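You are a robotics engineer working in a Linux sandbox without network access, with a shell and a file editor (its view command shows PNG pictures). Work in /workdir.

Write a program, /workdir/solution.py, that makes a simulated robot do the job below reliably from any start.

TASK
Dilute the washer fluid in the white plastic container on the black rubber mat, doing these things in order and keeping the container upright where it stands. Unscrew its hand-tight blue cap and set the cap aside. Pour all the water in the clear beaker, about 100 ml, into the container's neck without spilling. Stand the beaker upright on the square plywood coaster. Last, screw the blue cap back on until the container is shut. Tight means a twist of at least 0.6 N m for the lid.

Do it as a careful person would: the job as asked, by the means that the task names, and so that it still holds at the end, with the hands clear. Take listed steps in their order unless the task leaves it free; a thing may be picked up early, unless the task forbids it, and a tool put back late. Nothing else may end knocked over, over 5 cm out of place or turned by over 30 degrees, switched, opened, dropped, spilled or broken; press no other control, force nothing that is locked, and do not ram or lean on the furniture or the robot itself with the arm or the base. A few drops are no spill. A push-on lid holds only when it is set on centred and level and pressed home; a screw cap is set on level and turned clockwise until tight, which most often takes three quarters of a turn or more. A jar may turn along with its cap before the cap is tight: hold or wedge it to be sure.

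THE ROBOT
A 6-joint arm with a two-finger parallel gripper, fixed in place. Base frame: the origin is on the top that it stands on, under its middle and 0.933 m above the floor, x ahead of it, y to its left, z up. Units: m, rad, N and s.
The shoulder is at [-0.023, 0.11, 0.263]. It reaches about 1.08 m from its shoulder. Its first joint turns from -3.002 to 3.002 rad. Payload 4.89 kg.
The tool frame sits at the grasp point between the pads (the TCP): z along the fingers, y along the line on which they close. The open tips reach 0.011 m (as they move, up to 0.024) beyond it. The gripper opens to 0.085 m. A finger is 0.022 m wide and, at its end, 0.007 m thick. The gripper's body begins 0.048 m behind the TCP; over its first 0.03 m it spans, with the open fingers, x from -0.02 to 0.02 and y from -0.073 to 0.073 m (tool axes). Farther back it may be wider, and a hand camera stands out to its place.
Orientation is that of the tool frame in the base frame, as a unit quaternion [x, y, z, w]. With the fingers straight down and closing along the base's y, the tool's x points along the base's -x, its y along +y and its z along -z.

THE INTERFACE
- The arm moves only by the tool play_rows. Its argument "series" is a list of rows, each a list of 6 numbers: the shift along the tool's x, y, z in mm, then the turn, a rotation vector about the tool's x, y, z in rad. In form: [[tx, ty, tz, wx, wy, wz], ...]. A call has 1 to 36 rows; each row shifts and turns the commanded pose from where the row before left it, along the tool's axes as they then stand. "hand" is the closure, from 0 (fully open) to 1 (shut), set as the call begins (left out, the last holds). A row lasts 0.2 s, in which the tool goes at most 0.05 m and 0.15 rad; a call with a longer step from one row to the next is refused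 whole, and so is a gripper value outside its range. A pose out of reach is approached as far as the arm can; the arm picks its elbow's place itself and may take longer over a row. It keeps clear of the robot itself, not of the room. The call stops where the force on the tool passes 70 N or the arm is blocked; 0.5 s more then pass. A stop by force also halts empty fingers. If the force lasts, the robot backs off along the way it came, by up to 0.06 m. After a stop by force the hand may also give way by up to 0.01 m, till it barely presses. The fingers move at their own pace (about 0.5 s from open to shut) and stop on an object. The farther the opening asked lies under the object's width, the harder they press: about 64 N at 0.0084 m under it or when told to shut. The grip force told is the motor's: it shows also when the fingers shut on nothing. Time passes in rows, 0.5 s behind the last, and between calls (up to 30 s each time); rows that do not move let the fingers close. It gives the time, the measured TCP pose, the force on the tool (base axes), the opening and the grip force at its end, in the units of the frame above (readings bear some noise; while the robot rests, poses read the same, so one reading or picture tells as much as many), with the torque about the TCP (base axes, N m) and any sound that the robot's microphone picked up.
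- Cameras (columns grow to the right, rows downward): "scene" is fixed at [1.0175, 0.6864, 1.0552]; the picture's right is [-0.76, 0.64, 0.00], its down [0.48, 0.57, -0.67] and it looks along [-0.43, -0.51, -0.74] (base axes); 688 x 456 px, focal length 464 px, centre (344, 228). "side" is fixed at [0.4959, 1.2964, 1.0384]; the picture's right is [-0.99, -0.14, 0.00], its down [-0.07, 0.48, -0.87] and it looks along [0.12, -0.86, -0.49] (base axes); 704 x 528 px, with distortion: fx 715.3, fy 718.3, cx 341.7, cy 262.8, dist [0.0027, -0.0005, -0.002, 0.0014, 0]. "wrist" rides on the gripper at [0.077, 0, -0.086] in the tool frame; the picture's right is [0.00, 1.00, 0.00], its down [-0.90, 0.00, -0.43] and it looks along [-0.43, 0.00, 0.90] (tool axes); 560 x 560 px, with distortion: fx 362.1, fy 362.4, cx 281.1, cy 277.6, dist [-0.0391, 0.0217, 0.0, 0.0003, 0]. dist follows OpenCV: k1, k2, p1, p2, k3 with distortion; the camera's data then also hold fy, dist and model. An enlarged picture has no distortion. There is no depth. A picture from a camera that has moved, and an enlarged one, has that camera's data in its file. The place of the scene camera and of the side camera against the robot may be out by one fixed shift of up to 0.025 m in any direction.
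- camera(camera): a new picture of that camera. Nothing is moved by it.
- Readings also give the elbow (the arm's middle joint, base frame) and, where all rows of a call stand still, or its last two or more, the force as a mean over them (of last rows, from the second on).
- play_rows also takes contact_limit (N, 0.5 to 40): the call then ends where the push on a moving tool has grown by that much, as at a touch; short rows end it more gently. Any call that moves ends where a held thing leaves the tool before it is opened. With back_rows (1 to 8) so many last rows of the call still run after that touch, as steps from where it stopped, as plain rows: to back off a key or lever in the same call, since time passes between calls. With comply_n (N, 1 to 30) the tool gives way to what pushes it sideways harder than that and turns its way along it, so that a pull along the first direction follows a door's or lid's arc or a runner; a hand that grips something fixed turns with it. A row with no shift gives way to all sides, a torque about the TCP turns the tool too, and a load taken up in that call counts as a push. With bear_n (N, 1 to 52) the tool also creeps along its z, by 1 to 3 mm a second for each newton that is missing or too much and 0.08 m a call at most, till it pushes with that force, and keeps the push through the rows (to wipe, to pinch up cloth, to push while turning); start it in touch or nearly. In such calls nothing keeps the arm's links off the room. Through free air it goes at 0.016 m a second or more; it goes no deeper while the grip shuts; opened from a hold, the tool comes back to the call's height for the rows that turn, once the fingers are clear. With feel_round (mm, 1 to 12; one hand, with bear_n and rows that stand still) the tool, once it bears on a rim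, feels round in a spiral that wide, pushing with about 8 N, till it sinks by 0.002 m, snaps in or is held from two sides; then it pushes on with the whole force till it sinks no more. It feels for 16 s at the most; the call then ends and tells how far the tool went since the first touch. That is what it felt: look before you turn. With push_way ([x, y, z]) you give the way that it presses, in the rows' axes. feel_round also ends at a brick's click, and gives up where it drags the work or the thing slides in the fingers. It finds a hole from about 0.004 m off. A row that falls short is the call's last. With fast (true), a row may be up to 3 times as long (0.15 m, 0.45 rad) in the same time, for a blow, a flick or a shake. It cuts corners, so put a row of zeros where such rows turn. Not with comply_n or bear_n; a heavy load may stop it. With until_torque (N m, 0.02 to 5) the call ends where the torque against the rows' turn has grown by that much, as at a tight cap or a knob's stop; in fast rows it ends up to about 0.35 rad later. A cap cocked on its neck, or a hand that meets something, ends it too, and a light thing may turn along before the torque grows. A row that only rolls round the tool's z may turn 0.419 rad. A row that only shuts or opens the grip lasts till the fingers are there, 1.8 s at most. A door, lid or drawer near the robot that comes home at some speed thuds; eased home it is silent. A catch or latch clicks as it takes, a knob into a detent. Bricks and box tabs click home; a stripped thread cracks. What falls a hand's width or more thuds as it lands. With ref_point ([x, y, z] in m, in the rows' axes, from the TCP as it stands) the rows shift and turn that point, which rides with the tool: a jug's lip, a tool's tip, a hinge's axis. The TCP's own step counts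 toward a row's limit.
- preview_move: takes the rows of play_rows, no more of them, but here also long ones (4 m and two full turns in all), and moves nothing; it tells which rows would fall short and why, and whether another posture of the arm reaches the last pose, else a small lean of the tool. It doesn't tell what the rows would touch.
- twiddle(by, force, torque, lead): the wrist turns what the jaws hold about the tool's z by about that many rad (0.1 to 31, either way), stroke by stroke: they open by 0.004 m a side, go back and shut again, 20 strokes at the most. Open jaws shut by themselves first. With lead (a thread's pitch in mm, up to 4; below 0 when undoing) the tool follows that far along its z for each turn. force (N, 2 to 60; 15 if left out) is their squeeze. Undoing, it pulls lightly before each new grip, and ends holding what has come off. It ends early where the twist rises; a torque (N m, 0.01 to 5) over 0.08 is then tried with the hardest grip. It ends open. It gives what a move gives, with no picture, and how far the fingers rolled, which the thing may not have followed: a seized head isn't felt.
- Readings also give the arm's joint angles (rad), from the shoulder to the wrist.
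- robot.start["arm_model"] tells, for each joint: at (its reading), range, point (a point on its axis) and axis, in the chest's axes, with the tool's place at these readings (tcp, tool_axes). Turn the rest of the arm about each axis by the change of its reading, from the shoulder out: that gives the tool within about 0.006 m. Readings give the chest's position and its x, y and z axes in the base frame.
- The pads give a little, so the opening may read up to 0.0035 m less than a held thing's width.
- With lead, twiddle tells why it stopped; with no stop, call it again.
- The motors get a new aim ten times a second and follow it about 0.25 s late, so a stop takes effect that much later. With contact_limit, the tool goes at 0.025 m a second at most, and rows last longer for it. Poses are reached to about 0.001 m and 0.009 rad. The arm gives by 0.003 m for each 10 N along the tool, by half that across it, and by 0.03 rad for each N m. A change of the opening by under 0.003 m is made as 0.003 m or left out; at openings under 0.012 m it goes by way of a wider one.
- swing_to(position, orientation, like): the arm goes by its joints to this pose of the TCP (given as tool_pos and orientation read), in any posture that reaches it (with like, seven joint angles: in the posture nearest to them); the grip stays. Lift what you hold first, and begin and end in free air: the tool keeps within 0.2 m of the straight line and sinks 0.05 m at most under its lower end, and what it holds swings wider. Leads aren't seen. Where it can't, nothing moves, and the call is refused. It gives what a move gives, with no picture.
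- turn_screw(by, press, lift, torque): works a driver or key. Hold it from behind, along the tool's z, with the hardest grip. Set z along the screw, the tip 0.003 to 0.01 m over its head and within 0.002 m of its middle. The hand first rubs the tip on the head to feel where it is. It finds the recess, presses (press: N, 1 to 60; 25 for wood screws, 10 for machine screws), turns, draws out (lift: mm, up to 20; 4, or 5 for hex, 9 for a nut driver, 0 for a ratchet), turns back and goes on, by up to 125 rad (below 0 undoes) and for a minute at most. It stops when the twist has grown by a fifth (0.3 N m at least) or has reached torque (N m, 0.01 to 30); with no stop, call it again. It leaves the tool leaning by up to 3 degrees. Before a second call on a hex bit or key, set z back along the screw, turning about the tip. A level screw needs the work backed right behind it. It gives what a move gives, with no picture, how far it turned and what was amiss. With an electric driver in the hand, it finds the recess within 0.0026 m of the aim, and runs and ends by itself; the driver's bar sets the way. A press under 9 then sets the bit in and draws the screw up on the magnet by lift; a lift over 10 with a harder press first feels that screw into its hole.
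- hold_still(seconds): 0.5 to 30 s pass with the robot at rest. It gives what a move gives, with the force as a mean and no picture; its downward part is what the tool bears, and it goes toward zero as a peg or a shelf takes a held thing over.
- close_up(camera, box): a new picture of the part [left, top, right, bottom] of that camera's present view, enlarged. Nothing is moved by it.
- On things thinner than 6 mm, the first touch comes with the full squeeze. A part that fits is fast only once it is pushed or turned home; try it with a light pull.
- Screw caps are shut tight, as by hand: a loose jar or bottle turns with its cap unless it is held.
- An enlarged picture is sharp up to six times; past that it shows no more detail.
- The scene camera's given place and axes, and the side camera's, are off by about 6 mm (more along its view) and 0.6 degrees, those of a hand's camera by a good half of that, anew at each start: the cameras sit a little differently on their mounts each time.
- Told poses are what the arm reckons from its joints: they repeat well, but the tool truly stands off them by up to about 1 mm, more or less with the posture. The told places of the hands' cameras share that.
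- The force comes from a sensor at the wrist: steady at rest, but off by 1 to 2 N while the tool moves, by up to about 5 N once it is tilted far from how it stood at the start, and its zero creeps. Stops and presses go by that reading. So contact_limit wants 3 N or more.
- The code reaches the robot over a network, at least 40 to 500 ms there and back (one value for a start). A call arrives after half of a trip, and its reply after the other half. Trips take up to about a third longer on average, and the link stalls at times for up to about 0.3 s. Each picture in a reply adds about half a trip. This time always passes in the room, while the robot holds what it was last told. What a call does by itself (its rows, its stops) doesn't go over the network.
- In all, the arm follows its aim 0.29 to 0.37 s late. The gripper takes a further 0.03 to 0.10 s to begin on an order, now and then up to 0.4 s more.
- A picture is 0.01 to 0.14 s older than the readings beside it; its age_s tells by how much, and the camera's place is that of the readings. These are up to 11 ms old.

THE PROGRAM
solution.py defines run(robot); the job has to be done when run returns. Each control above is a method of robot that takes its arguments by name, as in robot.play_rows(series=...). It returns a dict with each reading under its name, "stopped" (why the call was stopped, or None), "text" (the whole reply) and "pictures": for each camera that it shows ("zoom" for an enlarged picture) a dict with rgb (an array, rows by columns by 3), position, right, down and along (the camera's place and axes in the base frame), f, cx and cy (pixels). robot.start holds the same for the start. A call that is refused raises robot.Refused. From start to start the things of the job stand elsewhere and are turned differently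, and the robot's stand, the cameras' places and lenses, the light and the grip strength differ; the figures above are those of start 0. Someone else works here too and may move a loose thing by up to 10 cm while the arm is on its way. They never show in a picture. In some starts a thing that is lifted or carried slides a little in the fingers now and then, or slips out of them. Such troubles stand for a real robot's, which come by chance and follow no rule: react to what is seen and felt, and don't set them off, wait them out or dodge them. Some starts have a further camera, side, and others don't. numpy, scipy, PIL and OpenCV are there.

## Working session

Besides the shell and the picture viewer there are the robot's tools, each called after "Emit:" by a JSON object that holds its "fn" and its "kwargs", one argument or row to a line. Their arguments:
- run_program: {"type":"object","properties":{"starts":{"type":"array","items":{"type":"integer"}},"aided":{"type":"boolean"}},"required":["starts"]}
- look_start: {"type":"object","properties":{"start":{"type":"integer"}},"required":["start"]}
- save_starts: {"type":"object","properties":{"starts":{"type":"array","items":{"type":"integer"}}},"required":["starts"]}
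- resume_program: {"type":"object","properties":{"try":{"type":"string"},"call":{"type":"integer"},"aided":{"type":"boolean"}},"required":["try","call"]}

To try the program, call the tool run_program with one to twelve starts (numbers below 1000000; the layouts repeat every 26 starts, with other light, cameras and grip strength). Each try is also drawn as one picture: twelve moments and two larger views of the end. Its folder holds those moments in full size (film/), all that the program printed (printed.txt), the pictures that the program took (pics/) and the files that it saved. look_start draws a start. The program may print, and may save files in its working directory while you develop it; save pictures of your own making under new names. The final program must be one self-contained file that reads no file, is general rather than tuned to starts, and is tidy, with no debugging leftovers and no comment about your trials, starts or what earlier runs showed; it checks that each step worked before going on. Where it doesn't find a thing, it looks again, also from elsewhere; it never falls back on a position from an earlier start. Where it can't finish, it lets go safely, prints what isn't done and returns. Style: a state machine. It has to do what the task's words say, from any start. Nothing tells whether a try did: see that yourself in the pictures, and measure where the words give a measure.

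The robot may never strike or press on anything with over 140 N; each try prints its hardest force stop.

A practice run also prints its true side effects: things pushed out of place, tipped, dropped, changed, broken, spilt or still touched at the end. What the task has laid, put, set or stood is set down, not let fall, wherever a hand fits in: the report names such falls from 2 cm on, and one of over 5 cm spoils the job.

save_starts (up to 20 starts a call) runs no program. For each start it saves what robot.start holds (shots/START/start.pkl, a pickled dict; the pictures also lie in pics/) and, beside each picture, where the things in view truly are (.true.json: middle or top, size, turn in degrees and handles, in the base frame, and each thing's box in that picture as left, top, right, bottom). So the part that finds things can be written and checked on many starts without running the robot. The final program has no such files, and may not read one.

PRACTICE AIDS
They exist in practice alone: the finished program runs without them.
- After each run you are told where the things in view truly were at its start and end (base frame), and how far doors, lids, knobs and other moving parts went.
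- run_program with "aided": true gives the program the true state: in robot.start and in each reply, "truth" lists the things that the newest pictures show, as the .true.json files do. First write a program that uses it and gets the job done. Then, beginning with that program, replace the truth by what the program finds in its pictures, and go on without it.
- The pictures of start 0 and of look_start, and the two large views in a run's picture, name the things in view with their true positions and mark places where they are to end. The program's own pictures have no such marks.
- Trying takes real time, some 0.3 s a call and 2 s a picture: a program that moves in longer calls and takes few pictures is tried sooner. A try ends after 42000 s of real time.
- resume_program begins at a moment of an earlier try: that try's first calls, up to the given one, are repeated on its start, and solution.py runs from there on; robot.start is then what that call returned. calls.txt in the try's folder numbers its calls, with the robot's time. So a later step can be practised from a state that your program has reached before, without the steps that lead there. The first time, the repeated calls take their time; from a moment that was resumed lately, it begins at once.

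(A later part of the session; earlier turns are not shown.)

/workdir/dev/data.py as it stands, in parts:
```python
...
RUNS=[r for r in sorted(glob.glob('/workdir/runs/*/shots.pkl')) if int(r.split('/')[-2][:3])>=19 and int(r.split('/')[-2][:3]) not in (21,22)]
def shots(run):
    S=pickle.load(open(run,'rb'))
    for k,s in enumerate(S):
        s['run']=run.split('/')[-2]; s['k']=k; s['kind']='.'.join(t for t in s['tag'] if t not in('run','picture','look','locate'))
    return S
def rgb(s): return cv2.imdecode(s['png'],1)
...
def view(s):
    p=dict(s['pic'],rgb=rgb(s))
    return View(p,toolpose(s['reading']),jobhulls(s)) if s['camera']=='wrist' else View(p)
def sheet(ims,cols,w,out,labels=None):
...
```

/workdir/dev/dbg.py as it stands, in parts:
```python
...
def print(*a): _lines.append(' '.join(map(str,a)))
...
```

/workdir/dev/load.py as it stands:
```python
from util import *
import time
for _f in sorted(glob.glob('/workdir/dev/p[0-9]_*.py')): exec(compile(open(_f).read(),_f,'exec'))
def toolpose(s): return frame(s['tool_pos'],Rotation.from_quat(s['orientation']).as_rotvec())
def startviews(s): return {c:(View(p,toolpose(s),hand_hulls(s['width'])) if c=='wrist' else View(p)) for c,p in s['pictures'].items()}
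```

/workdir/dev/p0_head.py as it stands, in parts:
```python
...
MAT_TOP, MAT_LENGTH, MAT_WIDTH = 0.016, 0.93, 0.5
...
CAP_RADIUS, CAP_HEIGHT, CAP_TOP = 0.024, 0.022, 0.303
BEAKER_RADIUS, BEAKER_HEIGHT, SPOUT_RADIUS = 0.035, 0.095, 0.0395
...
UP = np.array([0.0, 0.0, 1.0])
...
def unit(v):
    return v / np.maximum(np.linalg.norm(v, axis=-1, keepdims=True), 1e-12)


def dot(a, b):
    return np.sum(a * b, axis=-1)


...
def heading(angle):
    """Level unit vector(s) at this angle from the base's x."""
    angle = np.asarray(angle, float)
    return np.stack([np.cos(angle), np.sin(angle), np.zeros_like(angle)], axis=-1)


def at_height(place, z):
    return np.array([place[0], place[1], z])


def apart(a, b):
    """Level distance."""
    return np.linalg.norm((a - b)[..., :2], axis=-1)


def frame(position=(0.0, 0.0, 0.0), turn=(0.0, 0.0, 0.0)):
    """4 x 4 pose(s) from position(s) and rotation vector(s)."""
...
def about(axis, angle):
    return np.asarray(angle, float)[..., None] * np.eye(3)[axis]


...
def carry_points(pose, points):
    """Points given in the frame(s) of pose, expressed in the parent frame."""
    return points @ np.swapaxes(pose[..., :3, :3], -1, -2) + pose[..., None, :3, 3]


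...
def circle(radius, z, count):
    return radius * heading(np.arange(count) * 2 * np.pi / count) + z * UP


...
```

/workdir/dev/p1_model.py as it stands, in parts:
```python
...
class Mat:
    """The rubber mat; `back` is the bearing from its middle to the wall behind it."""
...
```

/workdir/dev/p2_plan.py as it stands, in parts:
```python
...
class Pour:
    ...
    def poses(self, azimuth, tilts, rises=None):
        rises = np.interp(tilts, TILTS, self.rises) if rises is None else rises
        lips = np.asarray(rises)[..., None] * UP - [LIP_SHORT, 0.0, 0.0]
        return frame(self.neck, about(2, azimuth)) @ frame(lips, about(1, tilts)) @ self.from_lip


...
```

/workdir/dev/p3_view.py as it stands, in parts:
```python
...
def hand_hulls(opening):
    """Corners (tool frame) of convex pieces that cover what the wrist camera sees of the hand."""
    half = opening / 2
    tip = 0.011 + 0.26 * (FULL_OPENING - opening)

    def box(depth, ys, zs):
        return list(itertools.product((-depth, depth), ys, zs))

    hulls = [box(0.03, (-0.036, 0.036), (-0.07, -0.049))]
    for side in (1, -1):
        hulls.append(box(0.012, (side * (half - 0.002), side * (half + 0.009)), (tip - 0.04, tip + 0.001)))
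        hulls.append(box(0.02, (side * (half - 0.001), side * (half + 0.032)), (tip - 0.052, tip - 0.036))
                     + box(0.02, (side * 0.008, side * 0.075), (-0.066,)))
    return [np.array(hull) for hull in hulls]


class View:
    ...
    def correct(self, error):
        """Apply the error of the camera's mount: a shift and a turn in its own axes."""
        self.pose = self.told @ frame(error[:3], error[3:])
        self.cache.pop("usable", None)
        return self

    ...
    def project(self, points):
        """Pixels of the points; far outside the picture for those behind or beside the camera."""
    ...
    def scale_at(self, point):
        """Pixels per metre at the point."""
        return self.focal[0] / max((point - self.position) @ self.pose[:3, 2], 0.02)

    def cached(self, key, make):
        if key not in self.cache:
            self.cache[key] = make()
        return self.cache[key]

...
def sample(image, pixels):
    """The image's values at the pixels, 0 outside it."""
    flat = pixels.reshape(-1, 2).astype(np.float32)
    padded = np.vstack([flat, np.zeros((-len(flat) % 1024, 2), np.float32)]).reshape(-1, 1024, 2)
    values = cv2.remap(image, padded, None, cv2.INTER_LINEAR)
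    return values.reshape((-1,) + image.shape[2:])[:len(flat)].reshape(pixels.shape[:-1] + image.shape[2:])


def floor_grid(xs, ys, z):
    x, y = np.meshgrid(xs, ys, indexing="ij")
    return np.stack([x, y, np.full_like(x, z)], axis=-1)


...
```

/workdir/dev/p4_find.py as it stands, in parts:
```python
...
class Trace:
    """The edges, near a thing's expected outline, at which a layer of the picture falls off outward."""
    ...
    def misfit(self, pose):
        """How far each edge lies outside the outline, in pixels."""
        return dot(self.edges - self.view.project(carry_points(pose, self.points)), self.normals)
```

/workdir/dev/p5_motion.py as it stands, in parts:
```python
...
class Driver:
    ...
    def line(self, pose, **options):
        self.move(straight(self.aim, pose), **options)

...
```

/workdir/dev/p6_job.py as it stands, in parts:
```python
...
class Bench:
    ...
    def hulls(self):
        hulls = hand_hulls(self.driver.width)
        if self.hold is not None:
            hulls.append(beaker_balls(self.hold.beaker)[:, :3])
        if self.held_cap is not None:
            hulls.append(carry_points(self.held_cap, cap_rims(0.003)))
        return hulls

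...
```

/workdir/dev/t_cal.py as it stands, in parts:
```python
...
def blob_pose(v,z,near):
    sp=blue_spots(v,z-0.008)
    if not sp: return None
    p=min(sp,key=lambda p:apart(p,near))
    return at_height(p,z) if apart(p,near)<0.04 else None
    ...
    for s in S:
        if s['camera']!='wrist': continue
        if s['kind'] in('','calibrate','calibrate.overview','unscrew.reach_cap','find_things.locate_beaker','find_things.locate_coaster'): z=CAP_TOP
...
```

```bash
cd /workdir/dev; sed -i "s/        if s\['camera'\]!='wrist': continue/        if s['camera']!='wrist' or 'lid' not in s['truth']: continue/" t_cal.py; time python3 t_cal.py
```

```text
019_start0 9 7 t [-2.5 -1.5 -3. ] r [-0.28 -0.17  0.33] bloat -1.09 rms 0.76 | own t [-2.4 -1.5 -3. ] [-0.3  -0.19  0.32] jug [-1.   1.1]
020_start0 9 7 t [-2.8 -1.3 -3.1] r [-0.26 -0.09  0.25] bloat -1.02 rms 0.73 | own t [-2.9 -1.4 -3.3] [-0.28 -0.07  0.25] jug [-1.1  1. ]
020_start1 12 7 t [ 2.3 -1.2  3.2] r [-0.37 -0.33 -0.1 ] bloat -1.01 rms 1.04 | own t [ 2.8 -1.4  3.2] [-0.41 -0.39 -0.08] jug [1.8 0.8]
020_start10 10 6 t [ 2.6 -1.5  0.4] r [-0.25 -0.05  0.29] bloat -0.96 rms 1.09 | own t [ 2.5 -1.2  0.5] [-0.2  -0.03  0.3 ] jug [0.5 1.6]
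020_start13 12 6 t [-0.4  1.   8.2] r [-0.18 -0.01 -0.21] bloat -0.69 rms 1.00 | own t [-0.9  1.1  8.3] [-0.16  0.03 -0.17] jug [0.9 0.2]
020_start2 12 7 t [0.9 3.  6.7] r [0.16 0.05 0.09] bloat -0.79 rms 0.89 | own t [0.8 2.8 6.7] [0.14 0.03 0.13] jug [-1.1  0.5]
020_start3 12 8 t [1.3 4.  0.2] r [-0.07 -0.2  -0.19] bloat -0.81 rms 0.94 | own t [1.2 3.8 0.1] [-0.1 -0.2 -0.2] jug [-0.3  1.1]
023_start11 11 7 t [-1.1 -2.1 -3.9] r [-0.17 -0.   -0.12] bloat -0.94 rms 0.97 | own t [-0.5 -1.6 -4. ] [-0.11 -0.09 -0.17] jug [-1.1  0.1]
023_start12 11 7 t [ 0.6  2.6 -0.1] r [ 0.37 -0.14  0.08] bloat -1.02 rms 1.00 | own t [0.2 2.5 0. ] [ 0.37 -0.1   0.09] jug [-1.6  0.3]
023_start13 10 6 t [-0.6  1.1  8.4] r [-0.16 -0.01 -0.19] bloat -0.77 rms 0.86 | own t [-0.7  1.3  8.4] [-0.14  0.01 -0.18] jug [0.8 0.2]
023_start14 11 7 t [-0.2 -1.  -0.5] r [0.12 0.01 0.37] bloat -1.00 rms 1.02 | own t [-0.2 -0.8 -0.5] [0.15 0.   0.36] jug [1.5 0.3]
023_start15 8 6 t [-3.8  1.1  3.3] r [-0.3   0.02  0.07] bloat -1.10 rms 0.84 | own t [-3.7  1.3  3.4] [-0.26  0.    0.07] jug [ 0.7 -1. ]
023_start16 12 7 t [-0.4  0.6 -0.6] r [-0.01  0.14 -0.02] bloat -1.08 rms 1.10 | own t [-0.7  0.5 -0.5] [ 0.    0.19 -0.01] jug [-0.3 -0.9]
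023_start17 12 7 t [ 0.9 -0.1  1.5] r [-0.09  0.28 -0.28] bloat -0.90 rms 0.93 | own t [ 0.4 -0.4  1.5] [-0.11  0.35 -0.3 ] jug [-2.1 -0.9]
023_start4 13 8 t [-2.2  0.8 -4.5] r [-0.27 -0.11 -0.19] bloat -0.93 rms 1.02 | own t [-2.7  1.1 -4.4] [-0.2  -0.03 -0.16] jug [ 0.3 -1.7]
023_start5 12 7 t [-0.3 -0.7  1.9] r [-0.01 -0.23 -0.25] bloat -0.85 rms 1.05 | own t [-0.7 -0.6  1.9] [-0.   -0.19 -0.2 ] jug [-2.1 -1.2]
023_start6 11 7 t [-1.1 -1.1  6.4] r [ 0.09 -0.19 -0.07] bloat -0.94 rms 1.02 | own t [-1.  -0.8  6.6] [ 0.14 -0.2  -0.07] jug [ 1.1 -1.3]
023_start8 12 7 t [0.1 1.8 1.8] r [-0.11 -0.02 -0.2 ] bloat -0.86 rms 1.05 | own t [0.5 2.1 2. ] [-0.04 -0.06 -0.25] jug [-0.2  2.2]
023_start9 14 8 t [ 1.6  1.6 -0.1] r [-0.01 -0.    0.27] bloat -0.78 rms 1.10 | own t [ 1.4  1.8 -0.1] [0.   0.03 0.3 ] jug [ 0.6 -1.9]
real	0m35.016s
user	0m34.566s
sys	0m0.953s
```

```bash
cd /workdir/dev; cat > t_shape.py <<'E'
from data import *
from t_cal import blob_pose
CAL=pickle.load(open('cal.pkl','rb'))
LAY={'ratio':lambda r,g,b:(b-r)/(b+60),'lin':lambda r,g,b:(b-r)/100,'sq':lambda r,g,b:(b*b-r*r)/10000}
def shape(p): return np.vstack([circle(p[0]-p[1],0,48),circle(p[0],-p[2],48),circle(p[3],-p[4],48)])
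V=[]
for r in RUNS[2::3]:
    for s in shots(r):
        if s['kind'] in('calibrate','unscrew.reach_cap'): z=CAP_TOP
        elif s['kind'] in('fetch_cap','fetch_cap.reach_cap','set_cap_aside'): z=MAT_TOP+CAP_HEIGHT
        else: continue
        v=view(s).correct(CAL[s['run']][0]); true=at_height(s['truth']['lid']['centre'],z); p=blob_pose(v,z,true)
        if p is not None: V.append((v,p,true,s))
p0=np.array([0.024,0.0017,0.002,0.024,0.022])
for name,L in LAY.items():
    out={}
    for v,x,true,s in V:
        lay=L(*np.moveaxis(v.rgb.astype(np.float32),-1,0))
        for reach in (6,3):
            t=Trace(v,lay,frame(x),shape(p0),reach); z=x[2]
            x=at_height(optimize.least_squares(lambda x:t.misfit(frame(at_height(x,z))),x[:2],loss='cauchy',x_scale=0.001).x,z)
        m=t.misfit(frame(x)); key=(s['kind'],int(v.scale_at(x)/500))
        top=t.points[:,2]>-0.004; bot=t.points[:,2]<-0.02
        out.setdefault(key,[]).append([np.median(m),np.std(m),np.mean(m[top]),np.mean(m[bot]) if bot.any() else np.nan,np.mean(m[~top&~bot]) if (~top&~bot).any() else np.nan,apart(x,true)*1000])
    for k in sorted(out): print(name,k,len(out[k]),np.nanmean(out[k],0).round(2))
E
time python3 t_shape.py
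```

```text
ratio ('calibrate', 2) 18 [-0.97  0.6  -1.05 -0.94 -1.36  1.68]
ratio ('calibrate', 4) 18 [-0.86  0.76 -1.4  -0.42 -1.88  1.68]
ratio ('fetch_cap', 2) 5 [-0.09  0.23 -0.11 -0.05 -0.13  1.75]
ratio ('fetch_cap.reach_cap', 4) 5 [ 0.02  0.45 -0.18  0.16 -0.47  1.46]
ratio ('set_cap_aside', 4) 6 [ 0.03  0.46 -0.19  0.16 -0.42  1.58]
ratio ('unscrew.reach_cap', 4) 6 [-0.92  0.8  -1.43 -0.41 -1.74  1.88]
lin ('calibrate', 2) 18 [-0.91  0.55 -0.99 -0.91 -1.3   1.67]
lin ('calibrate', 4) 18 [-0.88  0.68 -1.36 -0.43 -1.57  1.66]
lin ('fetch_cap', 2) 5 [-0.56  0.35 -0.64 -0.6  -0.79  1.74]
lin ('fetch_cap.reach_cap', 4) 5 [-0.35  0.48 -0.71 -0.19 -0.89  1.46]
lin ('set_cap_aside', 4) 6 [-0.36  0.49 -0.69 -0.18 -0.94  1.56]
lin ('unscrew.reach_cap', 4) 6 [-0.76  0.71 -1.32 -0.42 -1.45  1.85]
sq ('calibrate', 2) 18 [-0.28  0.41 -0.38 -0.27 -0.73  1.67]
sq ('calibrate', 4) 18 [-0.23  0.51 -0.58 -0.09 -0.75  1.67]
sq ('fetch_cap', 2) 5 [-1.01  0.92 -0.83 -1.8  -1.66  1.83]
sq ('fetch_cap.reach_cap', 4) 5 [-0.56  0.55 -0.96 -0.39 -0.89  1.44]
sq ('set_cap_aside', 4) 6 [-0.55  0.59 -0.95 -0.38 -1.05  1.57]
sq ('unscrew.reach_cap', 4) 6 [-0.19  0.48 -0.47 -0.05 -0.57  1.86]
real	0m7.068s
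user	0m6.681s
sys	0m0.669s
```

```bash
cd /workdir/runs; grep -h "cap in hand" 02[03]*/log.txt | sort | uniq -c | sort -k7 | head -70; grep "beaker in hand" 02[03]*/log.txt | awk '{print}' | cut -c1-120
```

```text
      1     cap in hand [-0.0004 -0.      0.0147] 0
      1     cap in hand [0.0002 0.     0.0149] 1
      1     cap in hand [0.001 0.    0.007] 0
      1     cap in hand [ 0.001  -0.0002  0.0149] 0
      1     cap in hand [-0.0005  0.0004  0.0094] 0
      1     cap in hand [-0.0007  0.0001  0.0132] 0
      1     cap in hand [-0.0001 -0.0004  0.0136] 0
      1     cap in hand [-0.0026  0.0002  0.014 ] 0
      1     cap in hand [-0.0009  0.0005  0.0141] 0
      1     cap in hand [-0.0007 -0.0001  0.0143] 0
      1     cap in hand [-0.0007 -0.0002  0.0143] 0
      1     cap in hand [-0.0002 -0.0002  0.0144] 0
      1     cap in hand [-0.0008  0.0002  0.0145] 0
      1     cap in hand [-0.0004  0.0004  0.0147] 0
      1     cap in hand [-0.0017 -0.0006  0.0148] 0
      1     cap in hand [-0.0008 -0.0001  0.0151] 0
      1     cap in hand [-0.0005 -0.0003  0.0153] 0
      1     cap in hand [ 0.0002 -0.      0.0147] 0
      1     cap in hand [ 0.0004 -0.0001  0.0138] 1
      1     cap in hand [ 0.0009 -0.0001  0.0151] 0
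      1     cap in hand [ 0.0005 -0.0002  0.014 ] 0
      1     cap in hand [ 0.0002 -0.0003  0.0148] 0
      1     cap in hand [ 0.0013 -0.0004  0.0144] 0
      1     cap in hand [ 0.0006 -0.0006  0.0135] 0
      1     cap in hand [ 0.0004 -0.0006  0.0137] 0
      1     cap in hand [ 0.0011 -0.0006  0.0138] 0
      1     cap in hand [0.0015 0.0002 0.0129] 1
      1     cap in hand [0.0005 0.0003 0.0142] 0
      1     cap in hand [0.0007 0.0004 0.0143] 0
      1     cap in hand [0.0013 0.0004 0.0143] 1
      1     cap in hand [0.0003 0.0005 0.0145] 0
      1     cap in hand [0.0002 0.0002 0.0146] 0
      1     cap in hand [0.0002 0.0001 0.0148] 1
      1     cap in hand [0.     0.0002 0.0153] 0
023_start11/log.txt:    beaker in hand off [ 0.0013  0.0009 -0.0008] 0
023_start11/log.txt:    beaker in hand off [ 0.001   0.0009 -0.0004] 0
023_start11/log.txt:    beaker in hand off [ 0.0015  0.0005 -0.0008] 0
023_start12/log.txt:    beaker in hand off [ 0.0001  0.0004 -0.0006] 0
023_start12/log.txt:    beaker in hand off [0.0002 0.0008 0.0002] 1
023_start12/log.txt:    beaker in hand off [ 0.0014  0.0003 -0.0005] 2
023_start13/log.txt:    beaker in hand off [ 0.0009 -0.0011  0.0001] 0
023_start13/log.txt:    beaker in hand off [ 0.0011 -0.0018 -0.001 ] 3
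023_start13/log.txt:    beaker in hand off [-0.0023 -0.0007 -0.0037] 6
023_start14/log.txt:    beaker in hand off [ 0.0008 -0.0006 -0.0007] 0
023_start14/log.txt:    beaker in hand off [ 0.0011 -0.0012 -0.0004] 0
023_start14/log.txt:    beaker in hand off [ 0.0003 -0.0007  0.0002] 0
023_start15/log.txt:    beaker in hand off [ 0.0099 -0.0007 -0.0368] 1
023_start16/log.txt:    beaker in hand off [ 0.0013  0.0002 -0.0032] 0
023_start16/log.txt:    beaker in hand off [ 0.0011 -0.0003 -0.0059] 0
023_start16/log.txt:    beaker in hand off [-0.0013 -0.0014 -0.0012] 1
023_start17/log.txt:    beaker in hand off [ 0.0003  0.0004 -0.0009] 0
023_start17/log.txt:    beaker in hand off [-0.0005 -0.0008 -0.001 ] 1
023_start17/log.txt:    beaker in hand off [ 0.001  -0.0005 -0.0023] 3
023_start4/log.txt:    beaker in hand off [ 0.0003  0.0004 -0.0002] 0
023_start4/log.txt:    beaker in hand off [ 0.0007 -0.      0.    ] 0
023_start4/log.txt:    beaker in hand off [ 0.0007 -0.0005 -0.0004] 0
023_start5/log.txt:    beaker in hand off [ 0.0004 -0.0011  0.0005] 0
023_start5/log.txt:    beaker in hand off [-0.0003 -0.0013  0.0001] 0
023_start5/log.txt:    beaker in hand off [-0.0001 -0.0006  0.0001] 0
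023_start6/log.txt:    beaker in hand off [ 0.0015 -0.002   0.    ] 0
023_start6/log.txt:    beaker in hand off [ 0.0018 -0.002   0.    ] 0
023_start6/log.txt:    beaker in hand off [ 0.0017 -0.002  -0.0005] 1
023_start8/log.txt:    beaker in hand off [ 0.0021  0.0008 -0.0014] 0
023_start8/log.txt:    beaker in hand off [ 0.0022  0.0017 -0.0018] 1
023_start8/log.txt:    beaker in hand off [ 0.0011  0.0013 -0.0058] 5
023_start9/log.txt:    beaker in hand off [-0.     -0.0006 -0.0016] 0
023_start9/log.txt:    beaker in hand off [-0.0003 -0.0006 -0.0018] 0
023_start9/log.txt:    beaker in hand off [ 0.0005 -0.0006 -0.0016] 0
```

```bash
cd /workdir/dev; cat >> data.py <<'E'
CAL=pickle.load(open('/workdir/dev/cal.pkl','rb')) if os.path.exists('/workdir/dev/cal.pkl') else {}
def cview(s): return view(s).correct(CAL[s['run']][1])
E
python3 - <<'E'
from data import *
ims=[];lab=[]
for r in RUNS[1:]:
    S=shots(r)
    for kind in ('find_things.locate_beaker','take_beaker.locate_beaker'):
        ss=[s for s in S if s['kind']==kind]
        if not ss: continue
        s=ss[0]; v=cview(s); t=s['truth']['water beaker']; c=np.array(t['centre']); h=int(v.scale_at(c)*0.065); p=v.project(c)
        im=cv2.getRectSubPix(v.rgb,(2*h,2*h),tuple(map(float,p))); im=cv2.resize(im,(320,320),interpolation=cv2.INTER_CUBIC)
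        im=np.clip((im/255.)**0.7*330-30,0,255).astype(np.uint8)
        q=(v.project(at_height(c,0.111)+np.array([0.045,0.055])[:,None]*heading(np.radians(t['yaw'])))-p+h)*160/h
        cv2.line(im,tuple(q[0].astype(int).tolist()),tuple(q[1].astype(int).tolist()),(255,0,0),1)
        ims.append(im); lab.append(s['run'][4:])
sheet(ims[:36],6,320,'/tmp/a.png',lab)
E
```

```text
(no output)
```

View /tmp/a.png

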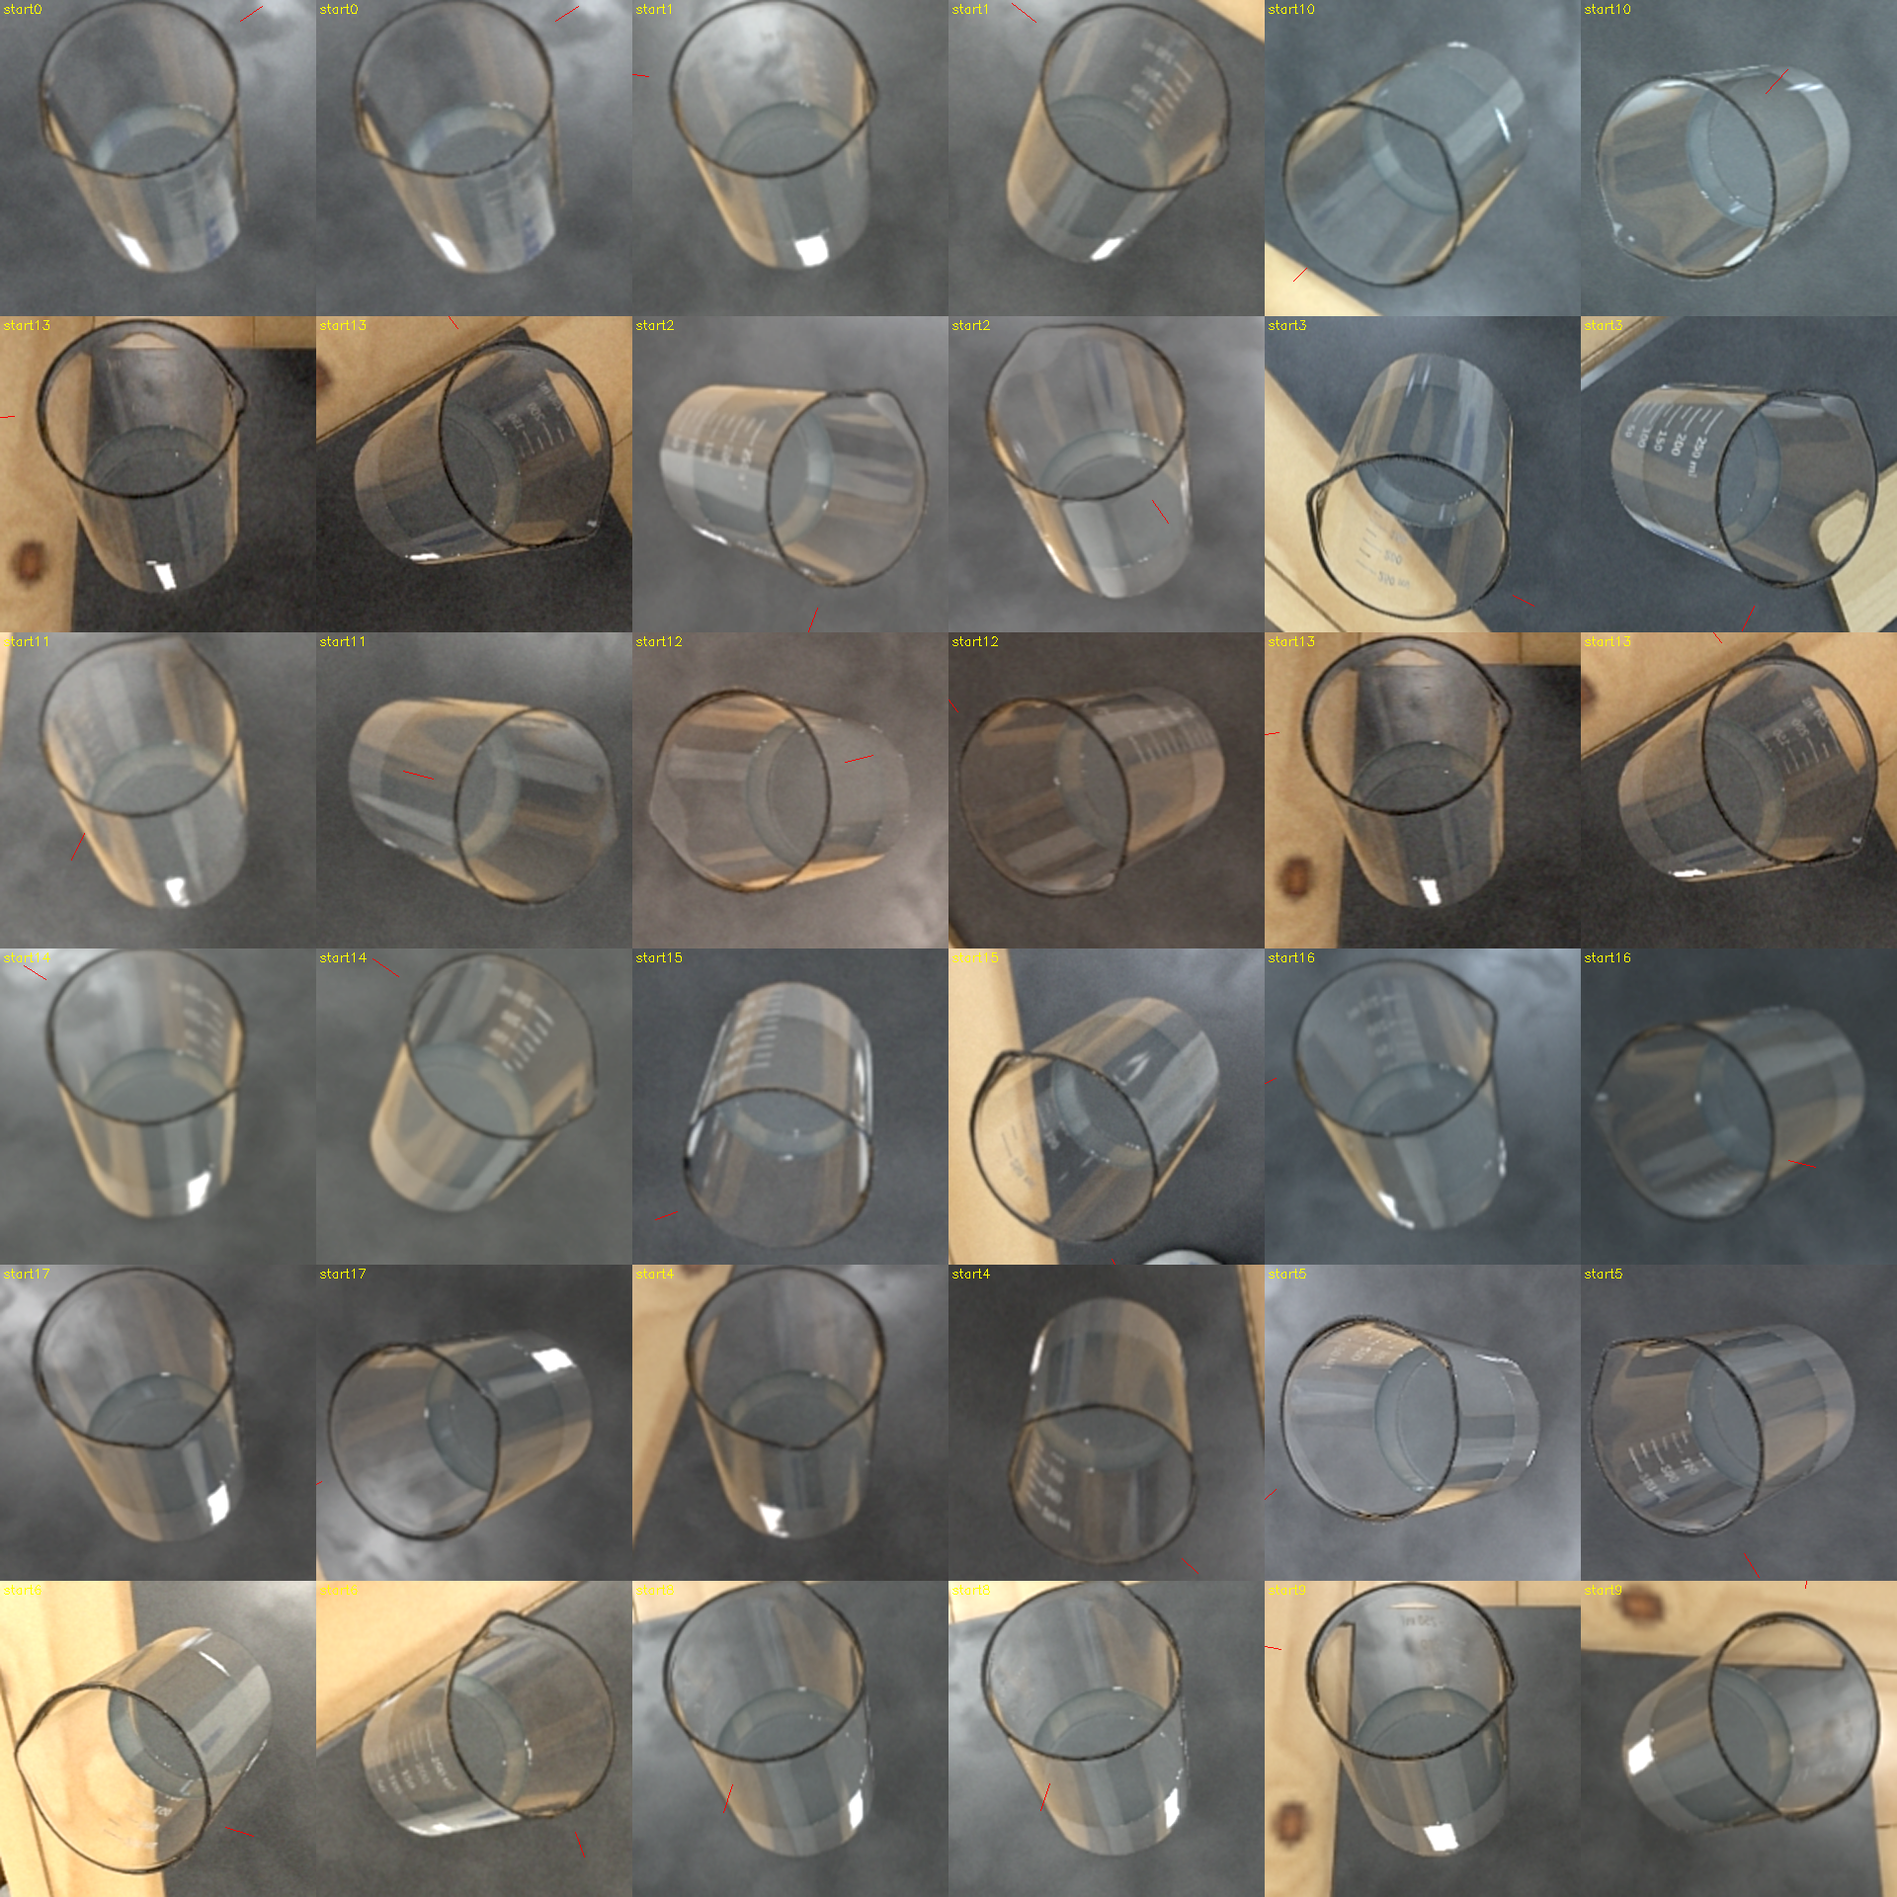

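```bash
cd /workdir/dev; cat > t_rim.py <<'E'
from data import *
V=[]
for r in RUNS[1:]:
    for s in shots(r):
        if s['kind'].endswith('locate_beaker'):
            v=cview(s); g=np.log(v.rgb.astype(np.float32).mean(2)+8); t=s['truth']['water beaker']
            ridge=cv2.GaussianBlur(g,(0,0),3.0)-cv2.GaussianBlur(g,(0,0),0.9)
            V.append((v,np.clip(ridge,-.08,.15),at_height(t['centre'],0.016),np.radians(t['yaw'])+np.pi,s))
th=np.radians(np.arange(-180,180,3.))
def rim(p,th):
    b=np.clip(1-np.abs(th)/p[4],0,1)**p[5]
    return (p[0]+p[2]*b)[:,None]*heading(th)+(p[1]+p[3]*b)[:,None]*UP
p=np.array([0.0345,0.095,0.0045,0,0.5,1.5]); X=[np.zeros(3) for _ in V]
def sc(k,x,p):
    v,R,f,yaw,s=V[k]; return sample(R,v.project(carry_points(frame(f+[x[0],x[1],0],about(2,yaw+x[2]*20)),rim(p,th)))).mean()
for it in range(3):
    for k in range(len(V)):
        if it==0: X[k]=max((np.array([a,b,0]) for a in np.arange(-.006,.0061,.001) for b in np.arange(-.006,.0061,.001)),key=lambda x:sc(k,x,p))
        X[k]=optimize.minimize(lambda x:-sc(k,x,p),X[k],method='Nelder-Mead',options=dict(initial_simplex=X[k]+np.vstack([np.zeros(3),np.diag([.0007,.0007,.004])]),xatol=5e-5)).x
    p=optimize.minimize(lambda p:-np.mean([sc(k,X[k],p) for k in range(len(V))]),p,method='Nelder-Mead',options=dict(initial_simplex=p+np.vstack([np.zeros(6),np.diag([.0005,.001,.001,.001,.1,.4])]),maxfev=250)).x
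    print(p)
o=[]
for k,(v,R,f,yaw,s) in enumerate(V):
    o.append([X[k][:2]@heading(yaw)[:2]*1000,X[k][:2]@heading(yaw+np.pi/2)[:2]*1000,np.degrees(X[k][2]*20),sc(k,X[k],p)])
o=np.array(o); print(o.mean(0),o.std(0))
# mean polar picture
rr=np.arange(0.028,0.044,0.0001); th2=np.radians(np.arange(-180,180,.5))
P=rr[:,None,None]*heading(th2)+p[1]*UP
im=np.mean([sample(R,v.project(carry_points(frame(f+[x[0],x[1],0],about(2,yaw+x[2]*20)),P.reshape(-1,3))).reshape(P.shape[:2]+(2,))) for (v,R,f,yaw,s),x in zip(V,X)],0)
cv2.imwrite('/tmp/a.png',cv2.resize(np.clip(im*1000+80,0,255).astype(np.uint8),None,fx=2,fy=2))
E
time python3 t_rim.py
```

```text
[0.0345 0.095  0.0038 0.0004 0.5268 1.7073]
[0.0345 0.095  0.0038 0.0006 0.5303 1.8569]
[0.0345 0.095  0.0038 0.0006 0.5304 1.8586]
[-1.0439  0.3475  0.9792  0.1048] [1.9646 2.0323 4.2928 0.0476]
real	0m22.644s
user	0m23.374s
sys	0m0.843s
```

View /tmp/a.png

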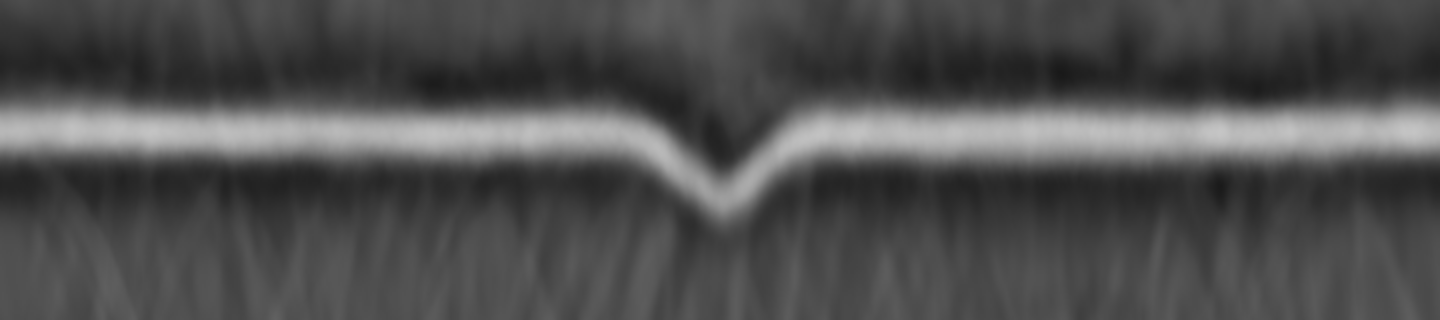

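```bash
cd /workdir/dev; cat > p4_glass.py <<'E'


def line_layers(view, blur):
    """Layers that tell, by direction, how clearly an edge and a thin dark line run through each pixel."""
    def make():
        level = np.log(view.rgb.astype(np.float32) + 10)
        smooth = cv2.GaussianBlur(level, (0, 0), 0.9)
        dy, dx = np.gradient(smooth, axis=(0, 1))
        edge = cv2.GaussianBlur(np.dstack([dot(dx, dx) - dot(dy, dy), 2 * dot(dx, dy), dot(dx, dx) + dot(dy, dy)]), (0, 0), 0.8)
        edge = edge[..., :2] / (edge[..., 2:] + EPS_E * np.percentile(edge[..., 2], 30))
        grey = cv2.GaussianBlur(level.mean(axis=2), (0, 0), 1.2)
        xx, xy, yy = (cv2.Sobel(grey, -1, 2 - k, k) for k in range(3))
        line = np.dstack([xx - yy, 2 * xy, xx + yy])
        size = np.linalg.norm(line, axis=2, keepdims=True)
        line = line / (size + EPS_L * np.percentile(size, 30))
        return np.dstack([edge, line[..., :2] * np.clip(2 * line[..., 2:], 0, 1)])
    return view.cached(("lines", blur), lambda: cv2.GaussianBlur(view.cached("lines", make), (0, 0), blur))

EPS_E, EPS_L = 4, 3


def along_curves(view, curves, blur):
    """For each piece of these polylines, how well an edge and a dark line of the picture follow it."""
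    pixels = view.project(curves)
    x, y = np.moveaxis(unit(np.diff(pixels, axis=-2)), -1, 0)
    middles = (pixels[..., 1:, :] + pixels[..., :-1, :]) / 2
    values = sample(line_layers(view, blur), middles) * sample(view.usable, middles)[..., None]
    return values[..., ::2] * (y * y - x * x)[..., None] - values[..., 1::2] * (2 * x * y)[..., None]


def rim_curve(count, spout=0.0):
    bearings = np.linspace(-np.pi, np.pi, count + 1)
    bulge = spout * np.clip(1 - np.abs(bearings) / 0.53, 0, 1) ** 1.8
    return (BEAKER_RADIUS - 0.0005 + bulge)[:, None] * heading(bearings) + BEAKER_HEIGHT * UP


def beaker_parts(view, poses, blur, fine=1):
    eye = np.einsum("nij,ni->nj", poses[:, :3, :3], view.position - poses[:, :3, 3])
    facing = np.arctan2(eye[:, 1], eye[:, 0])[:, None]
    half = np.arccos(np.minimum(BEAKER_RADIUS / (np.hypot(eye[:, 0], eye[:, 1]) + 1e-9), 1.0))[:, None]
    foot = BEAKER_RADIUS * heading(facing + half * np.linspace(-1, 1, 12 * fine + 1)) + 0.001 * UP
    wall = np.linspace(0.0, 0.09, 8 * fine + 1)[1:, None] * UP
    body = np.concatenate([foot[:, :1] + wall[::-1], foot, foot[:, -1:] + wall], axis=1)
    return (along_curves(view, carry_points(poses, rim_curve(32 * fine)), blur),
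            along_curves(view, carry_points(poses, body), blur)[..., 0])
E
cat > t_bk.py <<'E'
from data import *
import sys
out=[]
for r in RUNS[1::1]:
    S=shots(r)
    for s in S:
        if s['kind'] not in('calibrate.overview','find_things.locate_beaker','take_beaker.locate_beaker'): continue
        v=cview(s); t=s['truth'].get('water beaker'); m=Mat(**[x for x in S if x['kind'].startswith('find_')][0]['job']['mat'])
        if t is None: t=[x for x in S if 'water beaker' in x['truth']][0]['truth']['water beaker']
        true=at_height(t['centre'],MAT_TOP)
        step=0.004 if 'overview' in s['kind'] else 0.003
        G=carry_points(frame(m.middle,about(2,m.back)),floor_grid(np.arange(-.24,.24,step),np.arange(-.45,.45,step),0).reshape(-1,3))
        G=G[sample(v.usable,v.project(G+0.06*UP))>0]
        if not len(G): continue
        rim,body=beaker_parts(v,frame(G),1.3)
        F=np.column_stack([rim[...,0].mean(1),rim[...,1].mean(1),body[:,8:20].mean(1),body[:,:8].mean(1),body[:,20:].mean(1),
             np.sort(rim.reshape(-1,4,8,2).mean(2),1)[:,:2].mean(1)])
        vis=sample(v.usable,v.project(true+np.vstack([circle(.035,0,8),circle(.035,.095,8)]))).mean()
        out.append((s['run'],s['k'],s['kind'],F.astype(np.float16),apart(G,true).astype(np.float16),vis))
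pickle.dump(out,open('/tmp/bk.pkl','wb'))
E
time python3 t_bk.py; cat > t_bk2.py <<'E'
import pickle,numpy as np
np.set_printoptions(precision=2,suppress=True,linewidth=200)
D=pickle.load(open('/tmp/bk.pkl','rb'))
for w in ([1,0,0,0,0,0,0],[0,1,0,0,0,0,0],[1,1,.5,.25,.25,0,0],[1,2,.5,.25,.25,0,0],[.5,1.5,.5,.25,.25,.5,.5],[0,2,.5,.25,.25,1,0]):
    w=np.array(w)/sum(w); print(w)
    for kind in ('overview','locate_beaker'):
        T=[];Fa=[]
        for run,k,kd,F,d,vis in D:
            if kind not in kd: continue
            sc=F.astype(np.float32)@w; Fa.append(sc[d>0.03].max())
            if vis>0.95: T.append(sc[d<0.008].max())
        print('  ',kind,len(T),'true',np.sort(T)[:8],np.median(T).round(2),'false',np.sort(Fa)[-8:],np.median(Fa).round(2))
E
python3 t_bk2.py
```

```text
[1. 0. 0. 0. 0. 0. 0.]
   overview 30 true [0.54 0.59 0.59 0.61 0.63 0.63 0.65 0.65] 0.71 false [0.52 0.53 0.55 0.56 0.59 0.61 0.64 0.73] 0.42
real	0m50.212s
user	0m50.851s
sys	0m1.732s
Traceback (most recent call last):
  File "/workdir/dev/t_bk2.py", line 11, in <module>
    if vis>0.95: T.append(sc[d<0.008].max())
                          ~~~~~~~~~~~~~~~^^
ValueError: zero-size array to reduction operation maximum which has no identity
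```

```bash
cd /workdir/dev; sed -i 's/            if vis>0.95: T.append(sc\[d<0.008\].max())/            if vis>0.95 and d.min()<0.008: T.append(sc[d<0.008].max())\n            elif vis>0.95 and w[0]==1: print(run,k,kd,d.min())/' t_bk2.py; python3 t_bk2.py
```

```text
[1. 0. 0. 0. 0. 0. 0.]
   overview 30 true [0.54 0.59 0.59 0.61 0.63 0.63 0.65 0.65] 0.71 false [0.52 0.53 0.55 0.56 0.59 0.61 0.64 0.73] 0.42
023_start15 22 take_beaker.locate_beaker 0.078
023_start15 25 take_beaker.locate_beaker 0.078
023_start15 28 take_beaker.locate_beaker 0.075
023_start15 31 take_beaker.locate_beaker 0.069
023_start15 34 take_beaker.locate_beaker 0.067
023_start15 37 take_beaker.locate_beaker 0.06793
023_start15 40 take_beaker.locate_beaker 0.06793
   locate_beaker 36 true [0.63 0.73 0.74 0.75 0.75 0.76 0.76 0.76] 0.83 false [0.49 0.49 0.52 0.52 0.52 0.53 0.59 0.59] 0.34
[0. 1. 0. 0. 0. 0. 0.]
   overview 30 true [0.19 0.2  0.21 0.21 0.24 0.24 0.24 0.24] 0.27 false [0.21 0.21 0.22 0.22 0.22 0.24 0.25 0.27] 0.16
   locate_beaker 36 true [0.16 0.21 0.21 0.22 0.23 0.23 0.24 0.25] 0.28 false [0.16 0.16 0.16 0.16 0.16 0.16 0.17 0.19] 0.1
[0.33 0.33 0.17 0.08 0.08 0.   0.  ]
   overview 30 true [0.45 0.45 0.46 0.49 0.49 0.52 0.53 0.53] 0.55 false [0.36 0.37 0.37 0.38 0.38 0.4  0.4  0.44] 0.26
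   locate_beaker 36 true [0.51 0.52 0.52 0.53 0.54 0.55 0.56 0.57] 0.6 false [0.24 0.25 0.25 0.26 0.26 0.26 0.28 0.28] 0.19
[0.25 0.5  0.12 0.06 0.06 0.   0.  ]
   overview 30 true [0.4  0.4  0.41 0.43 0.44 0.44 0.44 0.45] 0.47 false [0.3  0.3  0.3  0.31 0.32 0.33 0.36 0.36] 0.22
   locate_beaker 36 true [0.42 0.44 0.46 0.46 0.46 0.47 0.48 0.48] 0.51 false [0.21 0.21 0.22 0.22 0.22 0.24 0.24 0.24] 0.15
[0.12 0.38 0.12 0.06 0.06 0.12 0.12]
   overview 30 true [0.38 0.39 0.4  0.42 0.42 0.43 0.43 0.43] 0.46 false [0.26 0.27 0.27 0.27 0.28 0.31 0.31 0.32] 0.19
   locate_beaker 36 true [0.38 0.42 0.45 0.45 0.45 0.46 0.46 0.46] 0.5 false [0.19 0.2  0.2  0.2  0.21 0.23 0.23 0.23] 0.13
[0.   0.5  0.12 0.06 0.06 0.25 0.  ]
   overview 30 true [0.38 0.38 0.4  0.41 0.41 0.42 0.43 0.43] 0.45 false [0.26 0.26 0.27 0.27 0.27 0.3  0.31 0.32] 0.17
   locate_beaker 36 true [0.38 0.42 0.44 0.45 0.45 0.45 0.46 0.46] 0.5 false [0.19 0.19 0.19 0.19 0.2  0.23 0.23 0.24] 0.12
```

```bash
cd /workdir/dev; python3 - <<'E'
import re
s=open('p3_view.py').read()
old=s[s.index("    hulls = [box(0.03"):s.index("    return [np.array(hull)")]
new='''    hulls = [box(0.03, (-0.036, 0.036), (-0.07, -0.064))]
    for side in (1, -1):
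        hulls.append(box(0.011, (side * half, side * (half + 0.008)), (tip - 0.038, tip)))
        hulls.append(box(0.018, (side * (half + 0.003), side * (half + 0.03)), (tip - 0.052, tip - 0.04))
                     + box(0.02, (side * 0.025, side * 0.075), (-0.064,)))
'''
open('p3_view.py','w').write(s.replace(old,new))
E
python3 - <<'E'
from data import *
ims=[];lab=[]
def draw(im,px,c): cv2.polylines(im,[np.round(px*16).astype(np.int32)],False,c,1,cv2.LINE_AA,4)
def add(s):
    v=cview(s); v.hulls=hand_hulls(s['reading']['width']); im=v.rgb.copy()
    im=np.clip((im/255.)**0.7*280-10,0,255).astype(np.uint8)
    c,_=cv2.findContours((v.usable>0).astype(np.uint8),cv2.RETR_LIST,cv2.CHAIN_APPROX_NONE); cv2.drawContours(im,c,-1,(255,0,0),1)
    if s['job']['hold']:
        P=v.tool@s['job']['hold']['beaker']
        for p in v.project(carry_points(P,np.vstack([circle(.035,0,24),circle(.0345,.095,24)]))): cv2.circle(im,tuple(np.round(p).astype(int).tolist()),1,(0,255,0),-1)
    ims.append(im); lab.append(s['run'][4:]+' '+s['kind']+' %d'%s['truth']['water beaker']['tilt'])
for r,kind in (('023_start13','stand_beaker.check_hold'),('023_start15','take_beaker.check_hold'),('023_start8','stand_beaker.check_hold'),('023_start16','pour.check_hold'),('023_start11','take_beaker.check_hold'),('023_start12','take_beaker.check_hold'),('023_start5','pour.check_hold'),('023_start6','take_beaker.check_hold'),('023_start9','take_beaker.check_hold'),('023_start17','stand_beaker.check_hold'),('023_start5','set_cap_on.check_cap'),('023_start6','unscrew.reach_cap')):
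    add([s for s in shots(f'/workdir/runs/{r}/shots.pkl') if s['kind']==kind][0])
sheet(ims,4,480,'/tmp/a.png',lab)
E
```

```text
(no output)
```

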